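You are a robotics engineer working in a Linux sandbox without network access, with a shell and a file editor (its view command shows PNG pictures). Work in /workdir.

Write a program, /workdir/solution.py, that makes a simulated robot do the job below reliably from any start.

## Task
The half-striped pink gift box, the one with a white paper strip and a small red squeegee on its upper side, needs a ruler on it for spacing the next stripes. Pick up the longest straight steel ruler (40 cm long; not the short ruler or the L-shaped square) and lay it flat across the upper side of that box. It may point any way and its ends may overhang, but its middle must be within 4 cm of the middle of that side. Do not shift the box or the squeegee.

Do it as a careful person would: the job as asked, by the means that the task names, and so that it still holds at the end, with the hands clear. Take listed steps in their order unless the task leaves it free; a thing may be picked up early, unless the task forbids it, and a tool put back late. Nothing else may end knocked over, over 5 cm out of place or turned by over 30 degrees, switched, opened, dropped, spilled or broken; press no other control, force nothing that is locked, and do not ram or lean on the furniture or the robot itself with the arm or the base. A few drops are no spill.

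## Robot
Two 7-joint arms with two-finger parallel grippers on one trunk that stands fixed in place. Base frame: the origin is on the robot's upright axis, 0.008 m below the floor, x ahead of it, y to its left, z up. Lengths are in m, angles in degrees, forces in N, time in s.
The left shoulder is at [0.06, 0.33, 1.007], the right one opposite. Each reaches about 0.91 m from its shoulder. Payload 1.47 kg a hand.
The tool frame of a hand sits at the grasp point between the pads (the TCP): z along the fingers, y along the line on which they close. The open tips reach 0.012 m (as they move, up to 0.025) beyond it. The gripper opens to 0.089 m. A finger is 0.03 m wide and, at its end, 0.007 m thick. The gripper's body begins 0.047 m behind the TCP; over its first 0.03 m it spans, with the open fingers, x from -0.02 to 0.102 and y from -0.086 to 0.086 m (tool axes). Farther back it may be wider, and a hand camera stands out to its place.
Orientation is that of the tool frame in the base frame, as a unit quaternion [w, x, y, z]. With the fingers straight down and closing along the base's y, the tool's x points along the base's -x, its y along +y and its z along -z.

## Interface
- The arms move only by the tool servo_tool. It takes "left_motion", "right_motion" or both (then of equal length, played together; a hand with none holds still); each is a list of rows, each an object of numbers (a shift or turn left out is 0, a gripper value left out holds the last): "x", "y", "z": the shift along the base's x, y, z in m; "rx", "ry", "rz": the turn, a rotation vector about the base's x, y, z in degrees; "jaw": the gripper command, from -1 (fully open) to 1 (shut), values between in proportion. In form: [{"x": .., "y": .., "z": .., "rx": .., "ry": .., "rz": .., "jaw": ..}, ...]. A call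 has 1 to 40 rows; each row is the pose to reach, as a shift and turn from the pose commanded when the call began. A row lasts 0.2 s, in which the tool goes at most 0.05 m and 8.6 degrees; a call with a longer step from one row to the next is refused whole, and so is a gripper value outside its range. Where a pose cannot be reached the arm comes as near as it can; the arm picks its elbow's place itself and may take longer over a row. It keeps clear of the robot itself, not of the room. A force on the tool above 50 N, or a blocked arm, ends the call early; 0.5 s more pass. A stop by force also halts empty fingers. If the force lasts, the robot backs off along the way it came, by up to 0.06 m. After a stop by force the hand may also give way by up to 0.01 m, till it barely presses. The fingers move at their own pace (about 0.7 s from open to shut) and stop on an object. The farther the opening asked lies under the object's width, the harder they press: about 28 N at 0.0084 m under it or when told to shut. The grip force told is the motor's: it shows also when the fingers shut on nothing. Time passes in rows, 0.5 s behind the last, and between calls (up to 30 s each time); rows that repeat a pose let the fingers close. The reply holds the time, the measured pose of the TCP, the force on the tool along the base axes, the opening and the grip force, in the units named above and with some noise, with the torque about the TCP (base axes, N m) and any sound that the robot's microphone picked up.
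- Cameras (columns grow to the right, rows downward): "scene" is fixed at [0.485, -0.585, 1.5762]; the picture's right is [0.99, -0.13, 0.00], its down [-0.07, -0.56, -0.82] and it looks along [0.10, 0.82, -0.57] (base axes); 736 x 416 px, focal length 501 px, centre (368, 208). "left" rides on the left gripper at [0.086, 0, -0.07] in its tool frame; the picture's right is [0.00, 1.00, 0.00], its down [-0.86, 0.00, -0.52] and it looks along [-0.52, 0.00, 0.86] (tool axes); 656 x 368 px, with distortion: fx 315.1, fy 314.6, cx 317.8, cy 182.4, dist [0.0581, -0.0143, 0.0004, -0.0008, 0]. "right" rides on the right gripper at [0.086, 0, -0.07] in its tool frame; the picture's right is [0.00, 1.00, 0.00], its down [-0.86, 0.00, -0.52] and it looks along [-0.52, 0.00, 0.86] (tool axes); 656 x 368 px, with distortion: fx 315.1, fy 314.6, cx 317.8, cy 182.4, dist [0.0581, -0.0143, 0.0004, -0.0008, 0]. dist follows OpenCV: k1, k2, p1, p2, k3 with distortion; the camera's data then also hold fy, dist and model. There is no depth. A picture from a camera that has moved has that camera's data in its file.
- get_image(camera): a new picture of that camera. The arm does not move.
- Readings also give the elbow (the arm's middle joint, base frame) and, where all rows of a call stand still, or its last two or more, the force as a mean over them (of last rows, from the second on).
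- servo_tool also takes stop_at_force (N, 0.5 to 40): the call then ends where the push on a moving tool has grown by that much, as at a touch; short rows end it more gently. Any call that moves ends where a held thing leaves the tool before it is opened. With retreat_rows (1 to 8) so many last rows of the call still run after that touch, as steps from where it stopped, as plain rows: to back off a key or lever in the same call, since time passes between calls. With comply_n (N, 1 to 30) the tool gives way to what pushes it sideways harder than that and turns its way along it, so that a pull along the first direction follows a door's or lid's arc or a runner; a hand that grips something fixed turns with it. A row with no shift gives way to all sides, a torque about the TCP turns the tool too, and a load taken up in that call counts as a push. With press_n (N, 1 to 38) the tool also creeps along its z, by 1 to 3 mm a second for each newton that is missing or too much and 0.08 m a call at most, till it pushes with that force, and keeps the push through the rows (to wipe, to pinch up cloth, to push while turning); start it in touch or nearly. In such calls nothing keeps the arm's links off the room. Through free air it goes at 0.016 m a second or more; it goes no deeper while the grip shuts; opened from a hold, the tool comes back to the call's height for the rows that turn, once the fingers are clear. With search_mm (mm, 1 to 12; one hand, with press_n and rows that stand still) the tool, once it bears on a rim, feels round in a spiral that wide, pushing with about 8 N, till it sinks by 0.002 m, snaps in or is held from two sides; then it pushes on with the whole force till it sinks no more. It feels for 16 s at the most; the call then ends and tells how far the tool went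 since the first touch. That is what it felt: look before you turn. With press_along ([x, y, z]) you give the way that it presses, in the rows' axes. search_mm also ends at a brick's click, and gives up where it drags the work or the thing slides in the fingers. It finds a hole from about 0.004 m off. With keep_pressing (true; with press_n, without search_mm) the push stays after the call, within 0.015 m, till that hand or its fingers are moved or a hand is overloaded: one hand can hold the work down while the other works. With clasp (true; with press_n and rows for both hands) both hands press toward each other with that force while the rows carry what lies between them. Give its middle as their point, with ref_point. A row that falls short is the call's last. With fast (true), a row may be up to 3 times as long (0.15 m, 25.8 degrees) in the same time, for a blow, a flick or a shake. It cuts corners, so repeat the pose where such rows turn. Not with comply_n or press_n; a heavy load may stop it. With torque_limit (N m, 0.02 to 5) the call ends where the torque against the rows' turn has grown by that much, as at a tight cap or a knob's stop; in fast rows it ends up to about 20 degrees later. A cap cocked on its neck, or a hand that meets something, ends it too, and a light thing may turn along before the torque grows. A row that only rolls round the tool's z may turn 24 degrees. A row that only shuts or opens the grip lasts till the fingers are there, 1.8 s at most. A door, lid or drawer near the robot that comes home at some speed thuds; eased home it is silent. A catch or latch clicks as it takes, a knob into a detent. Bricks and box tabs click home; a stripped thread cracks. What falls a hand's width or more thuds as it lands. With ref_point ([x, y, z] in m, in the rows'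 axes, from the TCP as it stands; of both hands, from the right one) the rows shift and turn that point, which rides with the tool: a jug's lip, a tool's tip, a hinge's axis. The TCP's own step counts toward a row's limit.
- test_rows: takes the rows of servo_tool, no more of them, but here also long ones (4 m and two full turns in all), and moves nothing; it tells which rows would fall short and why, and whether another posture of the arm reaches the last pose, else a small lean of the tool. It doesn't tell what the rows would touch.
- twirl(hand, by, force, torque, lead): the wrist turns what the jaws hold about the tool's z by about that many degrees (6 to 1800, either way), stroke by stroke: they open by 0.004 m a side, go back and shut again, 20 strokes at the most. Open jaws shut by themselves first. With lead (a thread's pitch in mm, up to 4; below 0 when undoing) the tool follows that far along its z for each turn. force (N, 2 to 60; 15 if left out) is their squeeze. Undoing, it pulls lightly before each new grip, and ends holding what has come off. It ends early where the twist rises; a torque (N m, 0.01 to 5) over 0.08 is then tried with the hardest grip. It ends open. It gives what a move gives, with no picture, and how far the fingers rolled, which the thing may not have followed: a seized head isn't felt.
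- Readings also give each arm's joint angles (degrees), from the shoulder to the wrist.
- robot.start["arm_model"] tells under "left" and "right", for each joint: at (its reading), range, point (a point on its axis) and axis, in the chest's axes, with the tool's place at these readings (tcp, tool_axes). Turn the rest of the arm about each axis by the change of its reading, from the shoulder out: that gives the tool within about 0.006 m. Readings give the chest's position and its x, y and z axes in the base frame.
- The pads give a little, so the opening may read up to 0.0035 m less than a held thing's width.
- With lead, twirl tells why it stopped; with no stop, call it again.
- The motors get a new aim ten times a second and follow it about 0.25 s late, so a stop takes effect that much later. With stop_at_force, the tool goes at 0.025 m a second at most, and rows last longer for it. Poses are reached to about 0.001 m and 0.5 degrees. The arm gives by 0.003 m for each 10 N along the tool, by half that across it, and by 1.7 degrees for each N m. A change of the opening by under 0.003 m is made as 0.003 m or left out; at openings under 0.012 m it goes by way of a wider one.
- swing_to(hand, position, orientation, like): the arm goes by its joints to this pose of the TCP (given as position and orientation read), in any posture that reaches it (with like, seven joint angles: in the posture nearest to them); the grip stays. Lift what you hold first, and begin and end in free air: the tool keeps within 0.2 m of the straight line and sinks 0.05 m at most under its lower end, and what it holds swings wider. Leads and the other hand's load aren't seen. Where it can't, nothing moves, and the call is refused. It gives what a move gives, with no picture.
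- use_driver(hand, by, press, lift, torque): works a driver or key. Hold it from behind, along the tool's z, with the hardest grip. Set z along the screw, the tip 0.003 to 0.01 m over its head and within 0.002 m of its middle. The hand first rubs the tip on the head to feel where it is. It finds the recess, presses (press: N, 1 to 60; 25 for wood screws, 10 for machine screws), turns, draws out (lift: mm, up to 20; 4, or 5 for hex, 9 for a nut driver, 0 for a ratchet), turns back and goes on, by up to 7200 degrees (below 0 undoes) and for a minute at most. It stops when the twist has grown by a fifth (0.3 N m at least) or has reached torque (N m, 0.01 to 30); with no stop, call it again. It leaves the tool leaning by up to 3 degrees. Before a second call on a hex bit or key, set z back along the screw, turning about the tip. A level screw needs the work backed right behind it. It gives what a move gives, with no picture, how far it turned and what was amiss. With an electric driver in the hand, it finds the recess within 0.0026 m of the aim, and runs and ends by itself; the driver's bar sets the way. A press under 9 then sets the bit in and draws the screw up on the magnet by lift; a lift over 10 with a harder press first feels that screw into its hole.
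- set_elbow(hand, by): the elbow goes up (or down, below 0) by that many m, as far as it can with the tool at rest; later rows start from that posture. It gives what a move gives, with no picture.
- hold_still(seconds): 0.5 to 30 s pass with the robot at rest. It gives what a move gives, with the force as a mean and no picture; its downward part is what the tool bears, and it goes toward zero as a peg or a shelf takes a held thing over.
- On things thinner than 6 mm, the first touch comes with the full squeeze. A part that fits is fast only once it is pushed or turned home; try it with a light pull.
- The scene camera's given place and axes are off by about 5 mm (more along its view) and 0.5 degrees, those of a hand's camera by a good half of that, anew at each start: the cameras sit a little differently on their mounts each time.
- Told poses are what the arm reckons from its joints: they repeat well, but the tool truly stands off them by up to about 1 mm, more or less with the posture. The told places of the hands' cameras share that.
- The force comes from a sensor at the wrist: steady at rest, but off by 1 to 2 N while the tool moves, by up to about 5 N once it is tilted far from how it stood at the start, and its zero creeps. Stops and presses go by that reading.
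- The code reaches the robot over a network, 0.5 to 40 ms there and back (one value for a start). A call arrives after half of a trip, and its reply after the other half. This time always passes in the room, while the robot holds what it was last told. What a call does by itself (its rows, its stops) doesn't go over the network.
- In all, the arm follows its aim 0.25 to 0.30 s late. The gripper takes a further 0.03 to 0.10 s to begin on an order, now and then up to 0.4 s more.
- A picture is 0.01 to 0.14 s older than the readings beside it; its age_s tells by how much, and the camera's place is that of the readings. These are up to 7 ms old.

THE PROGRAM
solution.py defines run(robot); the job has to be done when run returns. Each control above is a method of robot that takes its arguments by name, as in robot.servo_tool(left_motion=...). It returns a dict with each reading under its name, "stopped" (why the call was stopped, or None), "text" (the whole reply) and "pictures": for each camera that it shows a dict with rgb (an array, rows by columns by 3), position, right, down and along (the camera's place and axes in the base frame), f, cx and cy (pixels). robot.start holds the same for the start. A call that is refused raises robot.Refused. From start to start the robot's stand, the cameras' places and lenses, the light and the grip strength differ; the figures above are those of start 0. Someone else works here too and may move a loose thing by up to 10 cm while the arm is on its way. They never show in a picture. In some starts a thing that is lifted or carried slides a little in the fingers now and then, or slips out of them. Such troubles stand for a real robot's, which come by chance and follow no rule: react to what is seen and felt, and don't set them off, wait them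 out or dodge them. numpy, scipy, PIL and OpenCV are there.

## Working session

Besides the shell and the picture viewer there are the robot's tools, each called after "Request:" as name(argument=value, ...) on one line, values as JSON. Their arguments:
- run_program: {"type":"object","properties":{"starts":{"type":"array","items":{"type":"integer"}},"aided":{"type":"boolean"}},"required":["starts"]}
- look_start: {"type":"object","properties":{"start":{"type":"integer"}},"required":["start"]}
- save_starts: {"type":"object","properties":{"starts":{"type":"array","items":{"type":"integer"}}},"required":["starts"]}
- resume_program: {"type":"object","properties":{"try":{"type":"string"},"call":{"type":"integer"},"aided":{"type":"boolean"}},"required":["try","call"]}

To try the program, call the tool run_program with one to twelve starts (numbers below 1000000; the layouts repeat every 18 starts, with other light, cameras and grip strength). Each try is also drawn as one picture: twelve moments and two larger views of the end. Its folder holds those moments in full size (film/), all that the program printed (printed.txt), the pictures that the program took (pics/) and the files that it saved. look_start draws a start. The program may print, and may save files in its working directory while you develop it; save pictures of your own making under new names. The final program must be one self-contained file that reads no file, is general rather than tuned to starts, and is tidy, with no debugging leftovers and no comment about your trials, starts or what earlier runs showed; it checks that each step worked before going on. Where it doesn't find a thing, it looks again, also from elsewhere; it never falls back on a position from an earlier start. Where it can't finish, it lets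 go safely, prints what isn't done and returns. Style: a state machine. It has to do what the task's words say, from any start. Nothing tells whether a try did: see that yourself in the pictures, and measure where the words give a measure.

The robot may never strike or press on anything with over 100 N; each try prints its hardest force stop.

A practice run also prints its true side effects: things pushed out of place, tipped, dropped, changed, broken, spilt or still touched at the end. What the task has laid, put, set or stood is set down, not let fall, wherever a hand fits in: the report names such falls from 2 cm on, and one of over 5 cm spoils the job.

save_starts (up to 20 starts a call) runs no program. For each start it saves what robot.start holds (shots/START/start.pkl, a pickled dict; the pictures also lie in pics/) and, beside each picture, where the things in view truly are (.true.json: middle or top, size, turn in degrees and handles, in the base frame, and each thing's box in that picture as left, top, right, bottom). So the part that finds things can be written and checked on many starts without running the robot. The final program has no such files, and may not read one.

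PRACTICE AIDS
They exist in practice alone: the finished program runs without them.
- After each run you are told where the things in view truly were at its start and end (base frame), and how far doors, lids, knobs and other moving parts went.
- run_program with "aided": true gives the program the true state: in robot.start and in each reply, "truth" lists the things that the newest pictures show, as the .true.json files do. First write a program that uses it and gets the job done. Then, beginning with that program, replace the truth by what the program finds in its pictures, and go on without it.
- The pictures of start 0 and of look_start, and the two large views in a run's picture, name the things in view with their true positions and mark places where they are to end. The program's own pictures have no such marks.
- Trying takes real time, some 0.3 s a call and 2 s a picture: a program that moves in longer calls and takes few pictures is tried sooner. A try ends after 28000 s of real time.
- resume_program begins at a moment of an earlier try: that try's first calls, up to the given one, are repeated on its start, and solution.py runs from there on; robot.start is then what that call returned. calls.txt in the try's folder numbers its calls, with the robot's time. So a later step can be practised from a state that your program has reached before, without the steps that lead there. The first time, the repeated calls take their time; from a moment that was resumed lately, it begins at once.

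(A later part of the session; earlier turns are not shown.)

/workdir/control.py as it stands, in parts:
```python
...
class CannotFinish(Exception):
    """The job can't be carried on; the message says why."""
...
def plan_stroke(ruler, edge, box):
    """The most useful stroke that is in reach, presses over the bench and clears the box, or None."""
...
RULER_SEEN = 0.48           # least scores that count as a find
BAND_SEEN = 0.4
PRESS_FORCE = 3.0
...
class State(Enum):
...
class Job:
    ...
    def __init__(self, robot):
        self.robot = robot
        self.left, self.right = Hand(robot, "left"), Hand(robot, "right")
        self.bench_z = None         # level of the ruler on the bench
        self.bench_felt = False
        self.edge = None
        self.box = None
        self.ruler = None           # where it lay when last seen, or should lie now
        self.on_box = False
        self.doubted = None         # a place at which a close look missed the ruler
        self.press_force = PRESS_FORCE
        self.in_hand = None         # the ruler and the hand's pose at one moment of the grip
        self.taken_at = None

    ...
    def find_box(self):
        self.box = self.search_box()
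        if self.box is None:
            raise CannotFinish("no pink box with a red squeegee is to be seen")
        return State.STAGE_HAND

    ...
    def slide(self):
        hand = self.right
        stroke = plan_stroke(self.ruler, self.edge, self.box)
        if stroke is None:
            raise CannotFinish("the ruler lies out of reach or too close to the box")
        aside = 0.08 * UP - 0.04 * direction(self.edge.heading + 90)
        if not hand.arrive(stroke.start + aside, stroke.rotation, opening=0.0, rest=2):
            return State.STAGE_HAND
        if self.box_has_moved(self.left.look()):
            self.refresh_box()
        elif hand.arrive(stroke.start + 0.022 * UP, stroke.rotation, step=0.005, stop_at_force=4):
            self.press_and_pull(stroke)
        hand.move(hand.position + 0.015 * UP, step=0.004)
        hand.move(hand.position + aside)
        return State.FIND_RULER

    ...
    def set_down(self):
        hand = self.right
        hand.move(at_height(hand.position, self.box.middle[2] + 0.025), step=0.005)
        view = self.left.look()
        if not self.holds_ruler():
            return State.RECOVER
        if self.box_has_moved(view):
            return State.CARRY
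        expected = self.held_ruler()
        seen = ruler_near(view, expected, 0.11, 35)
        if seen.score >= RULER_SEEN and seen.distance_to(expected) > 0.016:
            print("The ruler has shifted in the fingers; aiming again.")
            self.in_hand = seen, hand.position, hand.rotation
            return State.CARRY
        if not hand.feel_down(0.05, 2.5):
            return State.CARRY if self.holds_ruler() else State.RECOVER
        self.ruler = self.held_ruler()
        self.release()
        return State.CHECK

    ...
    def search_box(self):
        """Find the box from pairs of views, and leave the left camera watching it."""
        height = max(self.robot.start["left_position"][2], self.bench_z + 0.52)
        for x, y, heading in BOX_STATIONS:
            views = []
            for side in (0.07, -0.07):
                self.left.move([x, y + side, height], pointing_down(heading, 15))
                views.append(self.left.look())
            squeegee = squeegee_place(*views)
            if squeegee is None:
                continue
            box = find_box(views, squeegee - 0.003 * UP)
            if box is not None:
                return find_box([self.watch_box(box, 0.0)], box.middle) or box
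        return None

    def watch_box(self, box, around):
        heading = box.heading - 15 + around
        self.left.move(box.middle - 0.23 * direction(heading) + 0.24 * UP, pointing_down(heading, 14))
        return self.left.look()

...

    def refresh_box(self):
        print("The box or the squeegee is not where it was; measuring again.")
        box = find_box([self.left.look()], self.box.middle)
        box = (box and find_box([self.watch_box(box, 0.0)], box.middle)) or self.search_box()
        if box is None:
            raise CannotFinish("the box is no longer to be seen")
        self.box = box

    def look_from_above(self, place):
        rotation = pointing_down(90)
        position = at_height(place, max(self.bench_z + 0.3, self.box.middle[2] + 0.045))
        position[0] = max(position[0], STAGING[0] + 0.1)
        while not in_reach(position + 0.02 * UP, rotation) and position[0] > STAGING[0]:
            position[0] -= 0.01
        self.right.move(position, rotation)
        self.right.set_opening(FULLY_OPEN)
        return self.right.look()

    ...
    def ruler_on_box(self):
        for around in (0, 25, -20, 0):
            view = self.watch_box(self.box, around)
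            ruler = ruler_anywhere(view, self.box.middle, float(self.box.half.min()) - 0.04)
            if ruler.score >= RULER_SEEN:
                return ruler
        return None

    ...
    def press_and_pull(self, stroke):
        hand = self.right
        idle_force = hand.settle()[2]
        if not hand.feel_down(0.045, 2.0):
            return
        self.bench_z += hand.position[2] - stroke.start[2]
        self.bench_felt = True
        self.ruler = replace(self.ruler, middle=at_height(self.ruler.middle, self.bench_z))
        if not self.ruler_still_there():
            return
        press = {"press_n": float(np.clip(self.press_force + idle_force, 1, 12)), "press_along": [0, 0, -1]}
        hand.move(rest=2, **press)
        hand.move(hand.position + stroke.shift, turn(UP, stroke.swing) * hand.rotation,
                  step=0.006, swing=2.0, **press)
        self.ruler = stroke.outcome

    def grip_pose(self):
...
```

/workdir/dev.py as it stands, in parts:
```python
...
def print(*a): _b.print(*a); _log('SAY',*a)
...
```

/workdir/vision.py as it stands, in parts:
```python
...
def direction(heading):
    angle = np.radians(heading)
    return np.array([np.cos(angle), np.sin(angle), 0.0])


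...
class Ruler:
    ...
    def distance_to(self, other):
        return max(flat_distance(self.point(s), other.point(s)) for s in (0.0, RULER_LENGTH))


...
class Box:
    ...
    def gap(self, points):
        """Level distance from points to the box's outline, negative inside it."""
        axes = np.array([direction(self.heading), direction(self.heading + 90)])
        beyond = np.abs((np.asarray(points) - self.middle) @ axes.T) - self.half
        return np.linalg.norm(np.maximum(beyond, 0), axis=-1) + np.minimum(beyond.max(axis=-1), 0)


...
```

View /workdir/runs/007_start8/film.png

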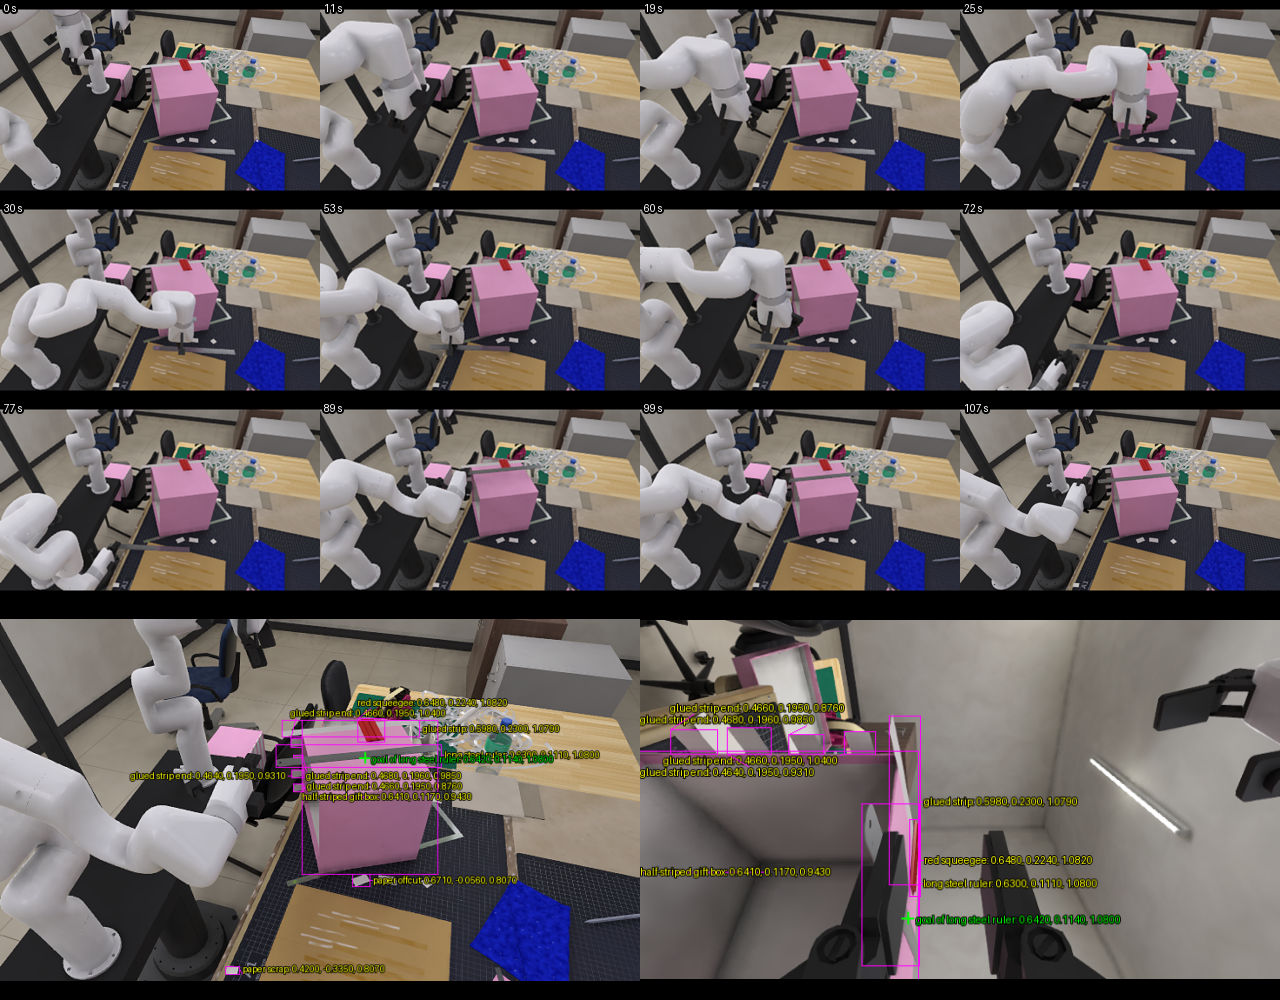

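```bash
cd /workdir; python3 - <<'E'
s=open('control.py').read()
def rep(a,b):
    global s
    assert s.count(a)==1,a
    s=s.replace(a,b)
rep('''        self.box = self.search_box()
        if self.box is None:
            raise CannotFinish("no pink box with a red squeegee is to be seen")
        return State.STAGE_HAND''','''        self.box = self.search_box()
        return State.STAGE_HAND''')
rep('''                return find_box([self.watch_box(box, 0.0)], box.middle) or box
        return None
''','''                return find_box(views + [self.watch_box(box, 0.0)], box.middle) or box
        raise CannotFinish("no pink box with a red squeegee is to be seen")
''')
a=s.index('    def refresh_box');b=s.index('    def look_from_above')
s=s[:a]+s[b:]
s=s.replace('self.refresh_box()','self.box = self.search_box()')
rep('''        if seen.score >= RULER_SEEN and seen.distance_to(expected) > 0.016:
''','''        in_fingers = abs((hand.position - seen.middle) @ direction(seen.heading + 90)) < 0.05
        if seen.score >= RULER_SEEN and in_fingers and seen.distance_to(expected) > 0.02:
''')
rep('''            if ruler.score >= RULER_SEEN:
                return ruler
''','''            if ruler.score >= RULER_SEEN and self.box.gap(ruler.middle) < -0.035:
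                return ruler
''')
rep('''        stroke = plan_stroke(self.ruler, self.edge, self.box)
''','''        if self.pulled_from is not None and self.pulled_from.distance_to(self.ruler) < 0.012:
            self.press_force += 1.5
        self.pulled_from = None
        stroke = plan_stroke(self.ruler, self.edge, self.box)
''')
rep('''        self.ruler = stroke.outcome
''','''        self.pulled_from, self.ruler = self.ruler, stroke.outcome
''')
rep('''        self.press_force = PRESS_FORCE
''','''        self.pulled_from = None     # where it lay before the latest stroke
        self.press_force = PRESS_FORCE
''')
rep('BAND_SEEN = 0.4','BAND_SEEN = 0.5')
open('control.py','w').write(s)
E
cat vision.py control.py dev.py > solution.py
cat > summ.py <<'E'
import sys,re,glob
for f in sorted(glob.glob(f'runs/{sys.argv[1]}*/log.txt')):
    t=open(f).read()
    st=''.join({'measure_bench':'m','find_box':'b','stage_hand':'h','find_ruler':'r','slide':'S','grip':'G','lift':'L','carry':'C','set_down':'D','check':'K','recover':'!'}[x] for x in re.findall(r'STATE (\w+)',t))
    g=lambda p:' '.join('%.2f'%float(x) for x in re.findall(p,t))
    w=re.findall(r' w (0\.00\d\d?) ([\d.]+)',t)
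    print(f[5:-8],st,'near',g(r'ruler_near.*score=([\d.]+)'),'off',' '.join('%.0f'%(float(x)*1e3) for x in re.findall(r' off ([\d.]+)\n',t)),'band',g(r'band_in_place ([\d.]+)'),'any',g(r'ruler_anywhere.*score=([\d.]+)'),'w',(min(w),max(w)[0]) if w else '',
          'size',re.findall(r'find_box.*array\((\[[^]]*\])\)\)',t)[-1:], 'None' if 'None' in t else '', [x[:40] for x in re.findall(r'SAY (.*)',t) if not x.startswith('Done')])
E
```

```text
(no output)
```

Request:
run_program(starts=[10,12,13,14,15,16,17,22,27,41])

```text
start 10: the program ran to its end; ended at 103 s after 63 calls; force stops 0; side effects: none; picture: runs/008_start10/film.png
truly, at the start (base frame, m): long steel ruler middle [0.764, 0.026, 0.812], turned -165.0 degrees; gift box upper side top [0.642, 0.213, 1.082], turned -61.0 degrees; glued strip end middle [0.448, 0.283, 1.042], its own corners [[0.424, 0.27, 1.03], [0.472, 0.296, 1.03], [0.472, 0.296, 1.055], [0.424, 0.27, 1.055]], 38% lying open; glued strip end middle [0.45, 0.284, 0.988], its own corners [[0.428, 0.271, 0.975], [0.472, 0.296, 0.975], [0.472, 0.296, 1.0], [0.428, 0.271, 1.0]], 38% lying open; glued strip middle [0.573, 0.336, 1.081], its own corners [[0.73, 0.433, 1.08], [0.405, 0.261, 1.08], [0.417, 0.239, 1.081], [0.742, 0.411, 1.08]], 100% lying open; glued strip end middle [0.447, 0.281, 0.933], its own corners [[0.421, 0.267, 0.921], [0.472, 0.296, 0.921], [0.472, 0.296, 0.946], [0.421, 0.267, 0.946]], 42% lying open
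truly, at the end (base frame, m): long steel ruler middle [0.62, 0.222, 1.082], turned -149.0 degrees; gift box upper side top [0.642, 0.212, 1.082], turned -61.0 degrees; glued strip end middle [0.448, 0.283, 1.042], its own corners [[0.424, 0.27, 1.03], [0.472, 0.296, 1.03], [0.472, 0.296, 1.055], [0.424, 0.269, 1.055]], 38% lying open; glued strip end middle [0.45, 0.283, 0.988], its own corners [[0.428, 0.271, 0.975], [0.472, 0.296, 0.975], [0.472, 0.296, 1.0], [0.428, 0.271, 1.0]], 38% lying open; glued strip end middle [0.447, 0.281, 0.933], its own corners [[0.421, 0.267, 0.921], [0.472, 0.296, 0.921], [0.472, 0.296, 0.946], [0.421, 0.267, 0.946]], 42% lying open; glued strip middle [0.573, 0.336, 1.081], its own corners [[0.73, 0.433, 1.08], [0.405, 0.261, 1.08], [0.417, 0.239, 1.081], [0.742, 0.411, 1.08]], 100% lying open; glued strip end middle [0.448, 0.282, 0.879], its own corners [[0.424, 0.269, 0.866], [0.472, 0.296, 0.866], [0.472, 0.296, 0.891], [0.424, 0.269, 0.891]], 34% lying open; red squeegee middle [0.624, 0.338, 1.085], turned -61.0 degrees; half-striped gift box middle [0.633, 0.23, 0.946], turned -61.0 degrees; paper offcut middle [0.688, 0.064, 0.81], its own corners [[0.696, 0.086, 0.81], [0.664, 0.059, 0.81], [0.68, 0.041, 0.81], [0.712, 0.068, 0.81]], 100% lying open; paper scrap middle [0.481, -0.249, 0.81], its own corners [[0.491, -0.237, 0.81], [0.466, -0.244, 0.809], [0.471, -0.26, 0.809], [0.496, -0.253, 0.81]], 100% lying open
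truly, parts that move: tool drawer slides from 0 (shut) to 300 (open) mm: 0 at the start, 0 to 0 on the way, 0 at the end
Done: the ruler lies on the box, 1.4 cm from the middle of its upper side.

start 12: the program ran to its end; ended at 151 s after 92 calls; force stops 0; side effects: none; picture: runs/008_start12/film.png
truly, at the start (base frame, m): long steel ruler middle [0.764, 0.05, 0.799], turned -169.0 degrees; gift box upper side top [0.657, 0.246, 1.069], turned -66.0 degrees; glued strip end middle [0.468, 0.33, 1.029], its own corners [[0.443, 0.319, 1.016], [0.493, 0.341, 1.016], [0.493, 0.341, 1.041], [0.443, 0.319, 1.041]], 38% lying open; glued strip end middle [0.47, 0.331, 0.974], its own corners [[0.447, 0.32, 0.962], [0.493, 0.341, 0.962], [0.493, 0.341, 0.987], [0.447, 0.32, 0.987]], 38% lying open; glued strip middle [0.597, 0.374, 1.068], its own corners [[0.761, 0.459, 1.066], [0.424, 0.311, 1.067], [0.434, 0.289, 1.067], [0.771, 0.436, 1.066]], 100% lying open; glued strip end middle [0.467, 0.329, 0.92], its own corners [[0.44, 0.317, 0.907], [0.494, 0.341, 0.907], [0.493, 0.341, 0.932], [0.44, 0.317, 0.932]], 42% lying open; red squeegee middle [0.648, 0.372, 1.072], turned -65.0 degrees; glued strip end middle [0.468, 0.33, 0.865], its own corners [[0.443, 0.318, 0.853], [0.494, 0.341, 0.853], [0.494, 0.341, 0.878], [0.443, 0.318, 0.878]], 34% lying open
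truly, at the end (base frame, m): long steel ruler middle [0.646, 0.247, 1.069], turned -157.0 degrees; gift box upper side top [0.657, 0.245, 1.069], turned -66.0 degrees; glued strip end middle [0.468, 0.33, 1.029], its own corners [[0.443, 0.319, 1.016], [0.493, 0.341, 1.016], [0.493, 0.341, 1.041], [0.443, 0.319, 1.041]], 38% lying open; glued strip end middle [0.47, 0.331, 0.974], its own corners [[0.447, 0.32, 0.962], [0.493, 0.341, 0.962], [0.493, 0.341, 0.987], [0.447, 0.32, 0.987]], 38% lying open; glued strip end middle [0.467, 0.329, 0.92], its own corners [[0.44, 0.317, 0.907], [0.494, 0.341, 0.907], [0.494, 0.341, 0.932], [0.44, 0.317, 0.932]], 42% lying open; glued strip middle [0.597, 0.374, 1.068], its own corners [[0.761, 0.459, 1.066], [0.424, 0.311, 1.067], [0.434, 0.289, 1.067], [0.771, 0.436, 1.066]], 100% lying open; glued strip end middle [0.469, 0.33, 0.865], its own corners [[0.444, 0.318, 0.853], [0.494, 0.341, 0.853], [0.494, 0.341, 0.878], [0.443, 0.318, 0.878]], 34% lying open; half-striped gift box middle [0.648, 0.264, 0.933], turned -66.0 degrees; red squeegee middle [0.648, 0.372, 1.072], turned -65.0 degrees; paper offcut middle [0.691, 0.094, 0.796], its own corners [[0.701, 0.116, 0.796], [0.667, 0.091, 0.796], [0.681, 0.072, 0.796], [0.715, 0.096, 0.796]], 100% lying open; paper scrap middle [0.461, -0.202, 0.796], its own corners [[0.472, -0.192, 0.796], [0.447, -0.197, 0.796], [0.451, -0.213, 0.796], [0.476, -0.208, 0.796]], 100% lying open
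truly, parts that move: tool drawer slides from 0 (shut) to 300 (open) mm: 0 at the start, 0 to 0 on the way, 0 at the end
Done: the ruler lies on the box, 1.7 cm from the middle of its upper side.

start 13: the program ran to its end; ended at 103 s after 63 calls; force stops 0; side effects: none; picture: runs/008_start13/film.png
truly, at the start (base frame, m): long steel ruler middle [0.749, 0.0, 0.8], turned -166.0 degrees; gift box upper side top [0.632, 0.189, 1.07], turned -62.0 degrees; glued strip end middle [0.439, 0.264, 1.03], its own corners [[0.415, 0.251, 1.018], [0.464, 0.276, 1.018], [0.464, 0.276, 1.043], [0.415, 0.251, 1.043]], 38% lying open; glued strip end middle [0.441, 0.264, 0.976], its own corners [[0.418, 0.253, 0.963], [0.464, 0.276, 0.963], [0.464, 0.276, 0.988], [0.418, 0.253, 0.988]], 38% lying open; glued strip middle [0.565, 0.314, 1.07], its own corners [[0.724, 0.408, 1.068], [0.396, 0.243, 1.069], [0.407, 0.221, 1.069], [0.735, 0.386, 1.068]], 100% lying open; red squeegee middle [0.616, 0.315, 1.073], turned -62.0 degrees; glued strip end middle [0.437, 0.262, 0.921], its own corners [[0.411, 0.249, 0.909], [0.464, 0.276, 0.909], [0.464, 0.276, 0.934], [0.411, 0.249, 0.934]], 42% lying open; glued strip end middle [0.439, 0.263, 0.867], its own corners [[0.415, 0.251, 0.854], [0.464, 0.276, 0.854], [0.464, 0.276, 0.879], [0.415, 0.251, 0.879]], 34% lying open; paper scrap middle [0.461, -0.268, 0.798], its own corners [[0.471, -0.257, 0.798], [0.446, -0.263, 0.797], [0.45, -0.28, 0.798], [0.475, -0.273, 0.798]], 100% lying open
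truly, at the end (base frame, m): long steel ruler middle [0.619, 0.203, 1.071], turned -153.0 degrees; gift box upper side top [0.632, 0.189, 1.07], turned -62.0 degrees; glued strip end middle [0.439, 0.263, 1.03], its own corners [[0.415, 0.251, 1.018], [0.464, 0.276, 1.018], [0.464, 0.276, 1.043], [0.415, 0.251, 1.043]], 38% lying open; glued strip end middle [0.441, 0.264, 0.976], its own corners [[0.418, 0.253, 0.963], [0.464, 0.276, 0.963], [0.464, 0.276, 0.988], [0.418, 0.253, 0.988]], 38% lying open; glued strip end middle [0.437, 0.262, 0.921], its own corners [[0.411, 0.249, 0.909], [0.464, 0.276, 0.909], [0.464, 0.276, 0.934], [0.411, 0.249, 0.934]], 42% lying open; glued strip middle [0.565, 0.314, 1.07], its own corners [[0.724, 0.408, 1.068], [0.396, 0.243, 1.069], [0.407, 0.221, 1.069], [0.735, 0.386, 1.068]], 100% lying open; red squeegee middle [0.616, 0.315, 1.073], turned -62.0 degrees; glued strip end middle [0.439, 0.263, 0.867], its own corners [[0.415, 0.251, 0.854], [0.464, 0.276, 0.854], [0.464, 0.276, 0.879], [0.415, 0.251, 0.879]], 34% lying open; half-striped gift box middle [0.622, 0.207, 0.934], turned -62.0 degrees; paper offcut middle [0.674, 0.04, 0.798], its own corners [[0.683, 0.062, 0.798], [0.651, 0.036, 0.798], [0.666, 0.017, 0.798], [0.698, 0.044, 0.798]], 100% lying open
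truly, parts that move: tool drawer slides from 0 (shut) to 300 (open) mm: 0 at the start, 0 to 0 on the way, 0 at the end
Done: the ruler lies on the box, 0.6 cm from the middle of its upper side.

start 14: the program ran to its end; ended at 104 s after 63 calls; force stops 0; side effects: none; picture: runs/008_start14/film.png
truly, at the start (base frame, m): long steel ruler middle [0.742, -0.003, 0.8], turned -168.0 degrees; gift box upper side top [0.63, 0.19, 1.07], turned -64.0 degrees; glued strip end middle [0.44, 0.27, 1.03], its own corners [[0.415, 0.258, 1.018], [0.465, 0.282, 1.018], [0.465, 0.282, 1.043], [0.415, 0.258, 1.043]], 38% lying open; glued strip end middle [0.442, 0.27, 0.976], its own corners [[0.419, 0.259, 0.963], [0.465, 0.281, 0.963], [0.465, 0.281, 0.988], [0.419, 0.259, 0.988]], 38% lying open; glued strip middle [0.568, 0.316, 1.07], its own corners [[0.729, 0.406, 1.068], [0.396, 0.249, 1.069], [0.406, 0.227, 1.069], [0.74, 0.383, 1.068]], 100% lying open; paper scrap middle [0.445, -0.263, 0.798], its own corners [[0.456, -0.252, 0.798], [0.431, -0.257, 0.798], [0.435, -0.274, 0.798], [0.46, -0.268, 0.798]], 100% lying open; glued strip end middle [0.438, 0.269, 0.921], its own corners [[0.412, 0.256, 0.909], [0.465, 0.281, 0.909], [0.465, 0.281, 0.934], [0.412, 0.256, 0.934]], 42% lying open
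truly, at the end (base frame, m): long steel ruler middle [0.617, 0.196, 1.071], turned -154.0 degrees; gift box upper side top [0.63, 0.19, 1.07], turned -64.0 degrees; glued strip end middle [0.44, 0.27, 1.03], its own corners [[0.415, 0.258, 1.018], [0.465, 0.281, 1.018], [0.465, 0.281, 1.043], [0.415, 0.258, 1.043]], 38% lying open; glued strip end middle [0.442, 0.27, 0.976], its own corners [[0.419, 0.259, 0.963], [0.465, 0.281, 0.963], [0.465, 0.281, 0.988], [0.419, 0.259, 0.988]], 38% lying open; glued strip end middle [0.438, 0.269, 0.921], its own corners [[0.412, 0.256, 0.909], [0.465, 0.281, 0.909], [0.465, 0.281, 0.934], [0.412, 0.256, 0.934]], 42% lying open; glued strip middle [0.568, 0.316, 1.07], its own corners [[0.729, 0.406, 1.068], [0.396, 0.249, 1.069], [0.406, 0.227, 1.069], [0.74, 0.383, 1.068]], 100% lying open; red squeegee middle [0.619, 0.316, 1.073], turned -64.0 degrees; glued strip end middle [0.44, 0.269, 0.867], its own corners [[0.415, 0.257, 0.854], [0.465, 0.281, 0.854], [0.465, 0.281, 0.879], [0.415, 0.257, 0.879]], 34% lying open; half-striped gift box middle [0.622, 0.208, 0.934], turned -64.0 degrees; paper offcut middle [0.668, 0.039, 0.798], its own corners [[0.678, 0.061, 0.798], [0.644, 0.035, 0.798], [0.659, 0.016, 0.798], [0.692, 0.042, 0.798]], 100% lying open; paper scrap middle [0.445, -0.263, 0.798], its own corners [[0.456, -0.252, 0.798], [0.431, -0.257, 0.798], [0.435, -0.274, 0.798], [0.46, -0.268, 0.798]], 100% lying open
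truly, parts that move: tool drawer slides from 0 (shut) to 300 (open) mm: 0 at the start, 0 to 0 on the way, 0 at the end
Done: the ruler lies on the box, 0.9 cm from the middle of its upper side.

start 15: the program ran to its end; ended at 131 s after 80 calls; force stops 0; side effects: none; picture: runs/008_start15/film.png
truly, at the start (base frame, m): long steel ruler middle [0.751, 0.059, 0.805], turned -168.0 degrees; gift box upper side top [0.642, 0.253, 1.075], turned -65.0 degrees; glued strip end middle [0.452, 0.335, 1.035], its own corners [[0.427, 0.323, 1.022], [0.477, 0.346, 1.022], [0.477, 0.346, 1.047], [0.427, 0.323, 1.047]], 38% lying open; glued strip end middle [0.454, 0.336, 0.98], its own corners [[0.431, 0.325, 0.968], [0.477, 0.346, 0.968], [0.477, 0.346, 0.993], [0.431, 0.325, 0.993]], 38% lying open; glued strip end middle [0.451, 0.334, 0.926], its own corners [[0.424, 0.321, 0.913], [0.477, 0.346, 0.913], [0.477, 0.346, 0.938], [0.424, 0.321, 0.938]], 42% lying open; glued strip middle [0.581, 0.38, 1.074], its own corners [[0.743, 0.467, 1.072], [0.408, 0.316, 1.073], [0.418, 0.293, 1.073], [0.753, 0.445, 1.072]], 100% lying open; red squeegee middle [0.631, 0.379, 1.078], turned -65.0 degrees; glued strip end middle [0.453, 0.335, 0.871], its own corners [[0.428, 0.323, 0.859], [0.477, 0.346, 0.859], [0.477, 0.346, 0.884], [0.428, 0.323, 0.884]], 34% lying open; paper scrap middle [0.452, -0.197, 0.802], its own corners [[0.463, -0.187, 0.802], [0.438, -0.192, 0.802], [0.442, -0.208, 0.802], [0.467, -0.203, 0.802]], 100% lying open; half-striped gift box middle [0.633, 0.271, 0.939], turned -65.0 degrees
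truly, at the end (base frame, m): long steel ruler middle [0.634, 0.267, 1.075], turned -155.0 degrees; gift box upper side top [0.642, 0.253, 1.075], turned -65.0 degrees; glued strip end middle [0.452, 0.335, 1.035], its own corners [[0.427, 0.323, 1.022], [0.477, 0.346, 1.022], [0.477, 0.346, 1.047], [0.427, 0.323, 1.047]], 38% lying open; glued strip end middle [0.454, 0.335, 0.98], its own corners [[0.431, 0.325, 0.968], [0.477, 0.346, 0.968], [0.477, 0.346, 0.993], [0.431, 0.325, 0.993]], 38% lying open; glued strip end middle [0.451, 0.334, 0.926], its own corners [[0.424, 0.321, 0.913], [0.477, 0.346, 0.913], [0.477, 0.346, 0.938], [0.424, 0.321, 0.938]], 42% lying open; glued strip middle [0.581, 0.38, 1.074], its own corners [[0.743, 0.467, 1.072], [0.408, 0.316, 1.073], [0.418, 0.293, 1.073], [0.753, 0.445, 1.072]], 100% lying open; red squeegee middle [0.631, 0.379, 1.078], turned -65.0 degrees; half-striped gift box middle [0.633, 0.271, 0.939], turned -65.0 degrees; glued strip end middle [0.453, 0.335, 0.871], its own corners [[0.428, 0.323, 0.859], [0.477, 0.346, 0.859], [0.477, 0.346, 0.884], [0.428, 0.323, 0.884]], 34% lying open; paper offcut middle [0.678, 0.102, 0.802], its own corners [[0.688, 0.124, 0.802], [0.654, 0.098, 0.802], [0.669, 0.079, 0.802], [0.702, 0.105, 0.802]], 100% lying open; paper scrap middle [0.452, -0.197, 0.802], its own corners [[0.463, -0.187, 0.802], [0.438, -0.192, 0.802], [0.442, -0.208, 0.802], [0.467, -0.203, 0.802]], 100% lying open
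truly, parts that move: tool drawer slides from 0 (shut) to 300 (open) mm: 0 at the start, 0 to 0 on the way, 0 at the end
Done: the ruler lies on the box, 0.4 cm from the middle of its upper side.

start 16: the program ran to its end; ended at 121 s after 73 calls; force stops 0; side effects: none; picture: runs/008_start16/film.png
truly, at the start (base frame, m): long steel ruler middle [0.756, -0.016, 0.799], turned -167.0 degrees; gift box upper side top [0.641, 0.175, 1.069], turned -63.0 degrees; glued strip end middle [0.449, 0.251, 1.029], its own corners [[0.424, 0.239, 1.017], [0.473, 0.263, 1.017], [0.473, 0.263, 1.042], [0.424, 0.239, 1.042]], 38% lying open; glued strip end middle [0.451, 0.252, 0.975], its own corners [[0.428, 0.24, 0.962], [0.473, 0.263, 0.962], [0.473, 0.263, 0.987], [0.428, 0.24, 0.987]], 38% lying open; glued strip middle [0.576, 0.3, 1.069], its own corners [[0.736, 0.392, 1.067], [0.405, 0.23, 1.067], [0.416, 0.208, 1.068], [0.746, 0.37, 1.067]], 100% lying open; glued strip end middle [0.447, 0.25, 0.92], its own corners [[0.421, 0.237, 0.908], [0.473, 0.263, 0.908], [0.473, 0.263, 0.933], [0.421, 0.237, 0.933]], 42% lying open; red squeegee middle [0.626, 0.3, 1.072], turned -63.0 degrees; glued strip end middle [0.449, 0.251, 0.866], its own corners [[0.424, 0.238, 0.853], [0.473, 0.263, 0.853], [0.473, 0.263, 0.878], [0.424, 0.238, 0.878]], 34% lying open; half-striped gift box middle [0.631, 0.193, 0.933], turned -63.0 degrees; glued strip end middle [0.695, 0.376, 1.029], its own corners [[0.668, 0.362, 1.017], [0.722, 0.39, 1.017], [0.722, 0.39, 1.042], [0.668, 0.362, 1.042]], 42% lying open
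truly, at the end (base frame, m): long steel ruler middle [0.633, 0.168, 1.07], turned -153.0 degrees; gift box upper side top [0.641, 0.175, 1.069], turned -63.0 degrees; glued strip end middle [0.449, 0.251, 1.029], its own corners [[0.424, 0.239, 1.017], [0.473, 0.263, 1.017], [0.473, 0.263, 1.042], [0.424, 0.239, 1.042]], 38% lying open; glued strip end middle [0.451, 0.252, 0.975], its own corners [[0.428, 0.24, 0.962], [0.473, 0.263, 0.962], [0.473, 0.263, 0.987], [0.428, 0.24, 0.987]], 38% lying open; glued strip middle [0.576, 0.3, 1.069], its own corners [[0.736, 0.392, 1.068], [0.405, 0.23, 1.068], [0.416, 0.208, 1.068], [0.746, 0.37, 1.067]], 100% lying open; glued strip end middle [0.447, 0.25, 0.92], its own corners [[0.421, 0.237, 0.908], [0.473, 0.263, 0.908], [0.473, 0.263, 0.933], [0.421, 0.237, 0.933]], 42% lying open; red squeegee middle [0.626, 0.3, 1.072], turned -63.0 degrees; glued strip end middle [0.449, 0.251, 0.866], its own corners [[0.424, 0.238, 0.853], [0.473, 0.263, 0.853], [0.473, 0.263, 0.878], [0.424, 0.238, 0.878]], 34% lying open; half-striped gift box middle [0.631, 0.193, 0.933], turned -63.0 degrees; paper offcut middle [0.681, 0.024, 0.797], its own corners [[0.69, 0.047, 0.797], [0.657, 0.021, 0.797], [0.672, 0.002, 0.797], [0.705, 0.028, 0.797]], 100% lying open; paper scrap middle [0.464, -0.281, 0.797], its own corners [[0.475, -0.27, 0.797], [0.45, -0.276, 0.796], [0.454, -0.292, 0.797], [0.479, -0.286, 0.797]], 100% lying open
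truly, parts that move: tool drawer slides from 0 (shut) to 300 (open) mm: 0 at the start, 0 to 0 on the way, 0 at the end
A close look doesn't show the ruler where it was.
No grip on the ruler; looking for it again.
Done: the ruler lies on the box, 2.4 cm from the middle of its upper side.

start 17: the program ran to its end; ended at 102 s after 63 calls; force stops 0; side effects: none; picture: runs/008_start17/film.png
truly, at the start (base frame, m): long steel ruler middle [0.753, -0.025, 0.796], turned -169.0 degrees; gift box upper side top [0.645, 0.17, 1.066], turned -65.0 degrees; glued strip end middle [0.457, 0.254, 1.026], its own corners [[0.432, 0.242, 1.013], [0.482, 0.265, 1.013], [0.482, 0.265, 1.038], [0.432, 0.242, 1.038]], 38% lying open; glued strip end middle [0.459, 0.254, 0.971], its own corners [[0.435, 0.244, 0.959], [0.482, 0.265, 0.959], [0.482, 0.265, 0.984], [0.435, 0.244, 0.984]], 38% lying open; glued strip middle [0.585, 0.298, 1.065], its own corners [[0.749, 0.383, 1.064], [0.412, 0.235, 1.064], [0.422, 0.212, 1.064], [0.759, 0.361, 1.064]], 100% lying open; glued strip end middle [0.455, 0.253, 0.917], its own corners [[0.428, 0.24, 0.904], [0.482, 0.265, 0.904], [0.482, 0.265, 0.929], [0.428, 0.24, 0.929]], 42% lying open; red squeegee middle [0.636, 0.296, 1.068], turned -65.0 degrees; glued strip end middle [0.457, 0.253, 0.862], its own corners [[0.432, 0.242, 0.85], [0.482, 0.265, 0.85], [0.482, 0.265, 0.875], [0.432, 0.242, 0.875]], 34% lying open; half-striped gift box middle [0.637, 0.189, 0.929], turned -65.0 degrees
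truly, at the end (base frame, m): long steel ruler middle [0.634, 0.181, 1.066], turned -155.0 degrees; gift box upper side top [0.645, 0.17, 1.066], turned -65.0 degrees; glued strip end middle [0.457, 0.254, 1.026], its own corners [[0.432, 0.242, 1.013], [0.482, 0.265, 1.013], [0.482, 0.265, 1.038], [0.432, 0.242, 1.038]], 38% lying open; glued strip end middle [0.459, 0.254, 0.971], its own corners [[0.435, 0.244, 0.959], [0.482, 0.265, 0.959], [0.482, 0.265, 0.984], [0.435, 0.244, 0.984]], 38% lying open; glued strip end middle [0.455, 0.252, 0.917], its own corners [[0.428, 0.24, 0.904], [0.482, 0.265, 0.904], [0.482, 0.265, 0.929], [0.428, 0.24, 0.929]], 42% lying open; glued strip middle [0.585, 0.298, 1.065], its own corners [[0.749, 0.383, 1.064], [0.412, 0.235, 1.064], [0.422, 0.212, 1.064], [0.759, 0.361, 1.064]], 100% lying open; red squeegee middle [0.636, 0.296, 1.068], turned -65.0 degrees; half-striped gift box middle [0.637, 0.188, 0.929], turned -65.0 degrees; glued strip end middle [0.457, 0.253, 0.862], its own corners [[0.432, 0.242, 0.85], [0.482, 0.265, 0.85], [0.482, 0.265, 0.875], [0.432, 0.242, 0.875]], 34% lying open; paper offcut middle [0.68, 0.018, 0.793], its own corners [[0.69, 0.04, 0.793], [0.656, 0.015, 0.793], [0.671, -0.004, 0.793], [0.704, 0.021, 0.793]], 100% lying open; paper scrap middle [0.452, -0.279, 0.793], its own corners [[0.463, -0.268, 0.793], [0.437, -0.273, 0.793], [0.441, -0.29, 0.793], [0.466, -0.284, 0.793]], 100% lying open
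truly, parts that move: tool drawer slides from 0 (shut) to 300 (open) mm: 0 at the start, 0 to 0 on the way, 0 at the end
Done: the ruler lies on the box, 0.6 cm from the middle of its upper side.

start 22: the program ran to its end; ended at 129 s after 80 calls; force stops 0; side effects: none; picture: runs/008_start22/film.png
truly, at the start (base frame, m): long steel ruler middle [0.803, -0.054, 0.807], turned -173.0 degrees; gift box upper side top [0.711, 0.149, 1.077], turned -70.0 degrees; glued strip end middle [0.529, 0.247, 1.037], its own corners [[0.503, 0.237, 1.025], [0.555, 0.256, 1.025], [0.555, 0.256, 1.05], [0.503, 0.237, 1.05]], 38% lying open; glued strip end middle [0.531, 0.247, 0.983], its own corners [[0.507, 0.238, 0.97], [0.555, 0.256, 0.97], [0.555, 0.256, 0.995], [0.507, 0.239, 0.995]], 38% lying open; glued strip end middle [0.527, 0.246, 0.928], its own corners [[0.499, 0.235, 0.916], [0.555, 0.256, 0.916], [0.555, 0.256, 0.941], [0.499, 0.236, 0.941]], 42% lying open; glued strip middle [0.661, 0.281, 1.077], its own corners [[0.83, 0.354, 1.074], [0.483, 0.231, 1.076], [0.491, 0.208, 1.076], [0.838, 0.331, 1.074]], 100% lying open; glued strip end middle [0.529, 0.246, 0.874], its own corners [[0.503, 0.237, 0.861], [0.555, 0.256, 0.861], [0.555, 0.256, 0.886], [0.503, 0.237, 0.886]], 34% lying open; red squeegee middle [0.711, 0.276, 1.08], turned -70.0 degrees
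truly, at the end (base frame, m): long steel ruler middle [0.694, 0.162, 1.078], turned -162.0 degrees; gift box upper side top [0.711, 0.149, 1.077], turned -70.0 degrees; glued strip end middle [0.529, 0.247, 1.037], its own corners [[0.503, 0.237, 1.025], [0.555, 0.256, 1.025], [0.555, 0.256, 1.05], [0.503, 0.237, 1.05]], 38% lying open; glued strip end middle [0.531, 0.247, 0.983], its own corners [[0.507, 0.238, 0.97], [0.555, 0.256, 0.97], [0.555, 0.256, 0.995], [0.507, 0.238, 0.995]], 38% lying open; glued strip end middle [0.527, 0.246, 0.928], its own corners [[0.499, 0.235, 0.916], [0.555, 0.256, 0.916], [0.555, 0.256, 0.941], [0.499, 0.235, 0.941]], 42% lying open; glued strip middle [0.661, 0.281, 1.077], its own corners [[0.83, 0.354, 1.074], [0.483, 0.231, 1.076], [0.491, 0.208, 1.076], [0.838, 0.331, 1.074]], 100% lying open; glued strip end middle [0.529, 0.246, 0.874], its own corners [[0.503, 0.237, 0.861], [0.555, 0.256, 0.861], [0.555, 0.256, 0.886], [0.503, 0.237, 0.886]], 34% lying open; half-striped gift box middle [0.704, 0.168, 0.941], turned -70.0 degrees; red squeegee middle [0.711, 0.276, 1.08], turned -70.0 degrees; paper offcut middle [0.734, -0.005, 0.805], its own corners [[0.746, 0.016, 0.805], [0.71, -0.006, 0.805], [0.723, -0.026, 0.805], [0.758, -0.004, 0.805]], 100% lying open; paper scrap middle [0.484, -0.284, 0.805], its own corners [[0.495, -0.274, 0.805], [0.47, -0.277, 0.804], [0.472, -0.294, 0.805], [0.497, -0.291, 0.805]], 100% lying open
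truly, parts that move: tool drawer slides from 0 (shut) to 300 (open) mm: 0 at the start, 0 to 0 on the way, 0 at the end
Done: the ruler lies on the box, 1.0 cm from the middle of its upper side.

start 27: the program ran to its end; ended at 24 s after 22 calls; force stops 0; side effects: none; picture: runs/008_start27/film.png
truly, at the start (base frame, m): long steel ruler middle [0.815, 0.037, 0.808], turned -162.0 degrees; gift box upper side top [0.687, 0.219, 1.078], turned -59.0 degrees; glued strip end middle [0.49, 0.281, 1.038], its own corners [[0.466, 0.268, 1.026], [0.513, 0.295, 1.026], [0.513, 0.295, 1.051], [0.466, 0.267, 1.051]], 38% lying open; glued strip end middle [0.492, 0.282, 0.984], its own corners [[0.47, 0.269, 0.971], [0.513, 0.295, 0.971], [0.513, 0.295, 0.996], [0.47, 0.269, 0.996]], 38% lying open; glued strip middle [0.613, 0.34, 1.078], its own corners [[0.766, 0.443, 1.076], [0.448, 0.258, 1.077], [0.46, 0.237, 1.077], [0.778, 0.422, 1.076]], 100% lying open; glued strip end middle [0.488, 0.28, 0.929], its own corners [[0.463, 0.265, 0.917], [0.513, 0.295, 0.917], [0.513, 0.295, 0.942], [0.463, 0.265, 0.942]], 42% lying open; red squeegee middle [0.663, 0.344, 1.081], turned -59.0 degrees; glued strip end middle [0.49, 0.281, 0.875], its own corners [[0.466, 0.267, 0.862], [0.513, 0.295, 0.862], [0.513, 0.295, 0.887], [0.466, 0.267, 0.887]], 34% lying open
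truly, at the end (base frame, m): long steel ruler middle [0.815, 0.037, 0.808], turned -162.0 degrees; gift box upper side top [0.687, 0.219, 1.078], turned -59.0 degrees; glued strip end middle [0.49, 0.281, 1.038], its own corners [[0.466, 0.268, 1.026], [0.513, 0.295, 1.026], [0.513, 0.295, 1.051], [0.466, 0.267, 1.051]], 38% lying open; glued strip end middle [0.492, 0.282, 0.984], its own corners [[0.47, 0.269, 0.971], [0.513, 0.295, 0.971], [0.513, 0.295, 0.996], [0.47, 0.269, 0.996]], 38% lying open; glued strip middle [0.613, 0.34, 1.078], its own corners [[0.766, 0.443, 1.076], [0.448, 0.258, 1.077], [0.46, 0.237, 1.077], [0.778, 0.422, 1.076]], 100% lying open; red squeegee middle [0.663, 0.344, 1.081], turned -59.0 degrees; glued strip end middle [0.488, 0.28, 0.929], its own corners [[0.463, 0.265, 0.917], [0.513, 0.295, 0.917], [0.513, 0.295, 0.942], [0.463, 0.265, 0.942]], 42% lying open
Not done: the ruler is not confirmed on the middle of the box (FIND_BOX: no pink box with a red squeegee is to be seen).

start 41: the program ran to its end; ended at 127 s after 80 calls; force stops 0; side effects: none; picture: runs/008_start41/film.png
truly, at the start (base frame, m): long steel ruler middle [0.758, 0.118, 0.8], turned -162.0 degrees; gift box upper side top [0.628, 0.299, 1.07], turned -59.0 degrees; glued strip end middle [0.431, 0.361, 1.03], its own corners [[0.407, 0.346, 1.018], [0.454, 0.375, 1.018], [0.454, 0.375, 1.043], [0.407, 0.346, 1.043]], 38% lying open; glued strip end middle [0.432, 0.361, 0.976], its own corners [[0.411, 0.348, 0.963], [0.454, 0.375, 0.963], [0.454, 0.375, 0.988], [0.411, 0.348, 0.988]], 38% lying open; glued strip middle [0.553, 0.42, 1.069], its own corners [[0.706, 0.523, 1.067], [0.389, 0.337, 1.068], [0.401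, 0.316, 1.069], [0.718, 0.502, 1.067]], 100% lying open; glued strip end middle [0.429, 0.359, 0.921], its own corners [[0.404, 0.344, 0.909], [0.454, 0.375, 0.909], [0.454, 0.375, 0.934], [0.404, 0.344, 0.934]], 42% lying open; red squeegee middle [0.604, 0.424, 1.073], turned -59.0 degrees; glued strip end middle [0.431, 0.36, 0.867], its own corners [[0.407, 0.346, 0.854], [0.454, 0.375, 0.854], [0.454, 0.375, 0.879], [0.407, 0.346, 0.879]], 34% lying open
truly, at the end (base frame, m): long steel ruler middle [0.613, 0.304, 1.07], turned -149.0 degrees; gift box upper side top [0.628, 0.299, 1.07], turned -59.0 degrees; glued strip end middle [0.431, 0.36, 1.03], its own corners [[0.407, 0.346, 1.018], [0.454, 0.375, 1.018], [0.454, 0.375, 1.043], [0.407, 0.346, 1.043]], 38% lying open; glued strip end middle [0.432, 0.361, 0.976], its own corners [[0.411, 0.348, 0.963], [0.454, 0.375, 0.963], [0.454, 0.375, 0.988], [0.411, 0.348, 0.988]], 38% lying open; glued strip end middle [0.429, 0.359, 0.921], its own corners [[0.404, 0.344, 0.909], [0.454, 0.375, 0.909], [0.454, 0.375, 0.934], [0.404, 0.344, 0.934]], 42% lying open; glued strip middle [0.553, 0.42, 1.069], its own corners [[0.706, 0.523, 1.067], [0.389, 0.337, 1.068], [0.401, 0.316, 1.069], [0.718, 0.502, 1.067]], 100% lying open; red squeegee middle [0.604, 0.424, 1.073], turned -59.0 degrees; half-striped gift box middle [0.617, 0.317, 0.934], turned -59.0 degrees; glued strip end middle [0.431, 0.36, 0.867], its own corners [[0.407, 0.346, 0.854], [0.454, 0.375, 0.854], [0.454, 0.375, 0.879], [0.407, 0.346, 0.879]], 34% lying open; paper offcut middle [0.68, 0.153, 0.798], its own corners [[0.687, 0.176, 0.798], [0.657, 0.147, 0.798], [0.673, 0.13, 0.798], [0.704, 0.158, 0.798]], 100% lying open; paper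 scrap middle [0.488, -0.169, 0.798], its own corners [[0.497, -0.157, 0.798], [0.473, -0.165, 0.797], [0.478, -0.181, 0.797], [0.502, -0.173, 0.798]], 100% lying open
truly, parts that move: tool drawer slides from 0 (shut) to 300 (open) mm: 0 at the start, 0 to 0 on the way, 0 at the end
Done: the ruler lies on the box, 1.5 cm from the middle of its upper side.
```

```bash
cd /workdir; python3 summ.py 008
```

```text
008_start10 mbhrSrGLCDK near 0.87 0.70 0.68 off 14 4 17 band 0.87 0.66 any 0.83 0.77 w (('0.0007', '23.2'), '0.0007') size ['[0.2724, 0.2685]']  []
008_start12 mbhrSrSrGLCDK near 0.88 0.73 0.70 0.70 off 7 7 5 12 band 0.91 0.88 0.61 any 0.86 0.76 w (('0.0006', '22.0'), '0.0006') size ['[0.2726, 0.2676]'] None []
008_start13 mbhrSrGLCDK near 0.87 0.65 0.68 off 5 13 14 band 0.82 0.71 any 0.88 0.74 w (('0.0008', '22.6'), '0.0008') size ['[0.2757, 0.27  ]']  []
008_start14 mbhrSrGLCDK near 0.85 0.65 0.63 off 12 5 5 band 0.85 0.69 any 0.76 0.72 w (('0.0009', '23.3'), '0.0009') size ['[0.2776, 0.2714]']  []
008_start15 mbhrSrSrGLCDK near 0.85 0.72 0.66 0.62 off 8 5 0 6 band 0.89 0.82 0.71 any 0.81 0.75 w (('0.0008', '23.4'), '0.0012') size ['[0.272 , 0.2692]']  []
008_start16 mbhrSrG!hrGLCDK near 0.88 0.66 0.78 0.63 off 11 34 3 13 band 0.89 0.39 any 0.83 0.71 w (('0.0008', '15.8'), '0.0008') size ['[0.2791, 0.2709]']  ["A close look doesn't show the ruler wher", 'No grip on the ruler; looking for it aga']
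008_start17 mbhrSrGLCDK near 0.85 0.66 0.65 off 7 2 15 band 0.86 0.71 any 0.85 0.77 w (('0.0007', '23.5'), '0.0007') size ['[0.27  , 0.2667]']  []
008_start22 mbhrSrSrGLCDK near 0.87 0.60 0.66 0.68 off 6 10 4 9 band 0.90 0.79 0.60 any 0.84 0.78 w (('0.0008', '17.5'), '0.0012') size ['[0.2702, 0.2658]']  []
008_start27 mb near  off  band  any  w  size [] None ['Not done: the ruler is not confirmed on ']
008_start41 mbhrSrSrGLCDK near 0.84 0.72 0.70 0.59 off 15 5 2 5 band 0.89 0.88 0.71 any 0.74 0.72 w (('0.0008', '22.8'), '0.0008') size ['[0.2752, 0.2723]']  []
```

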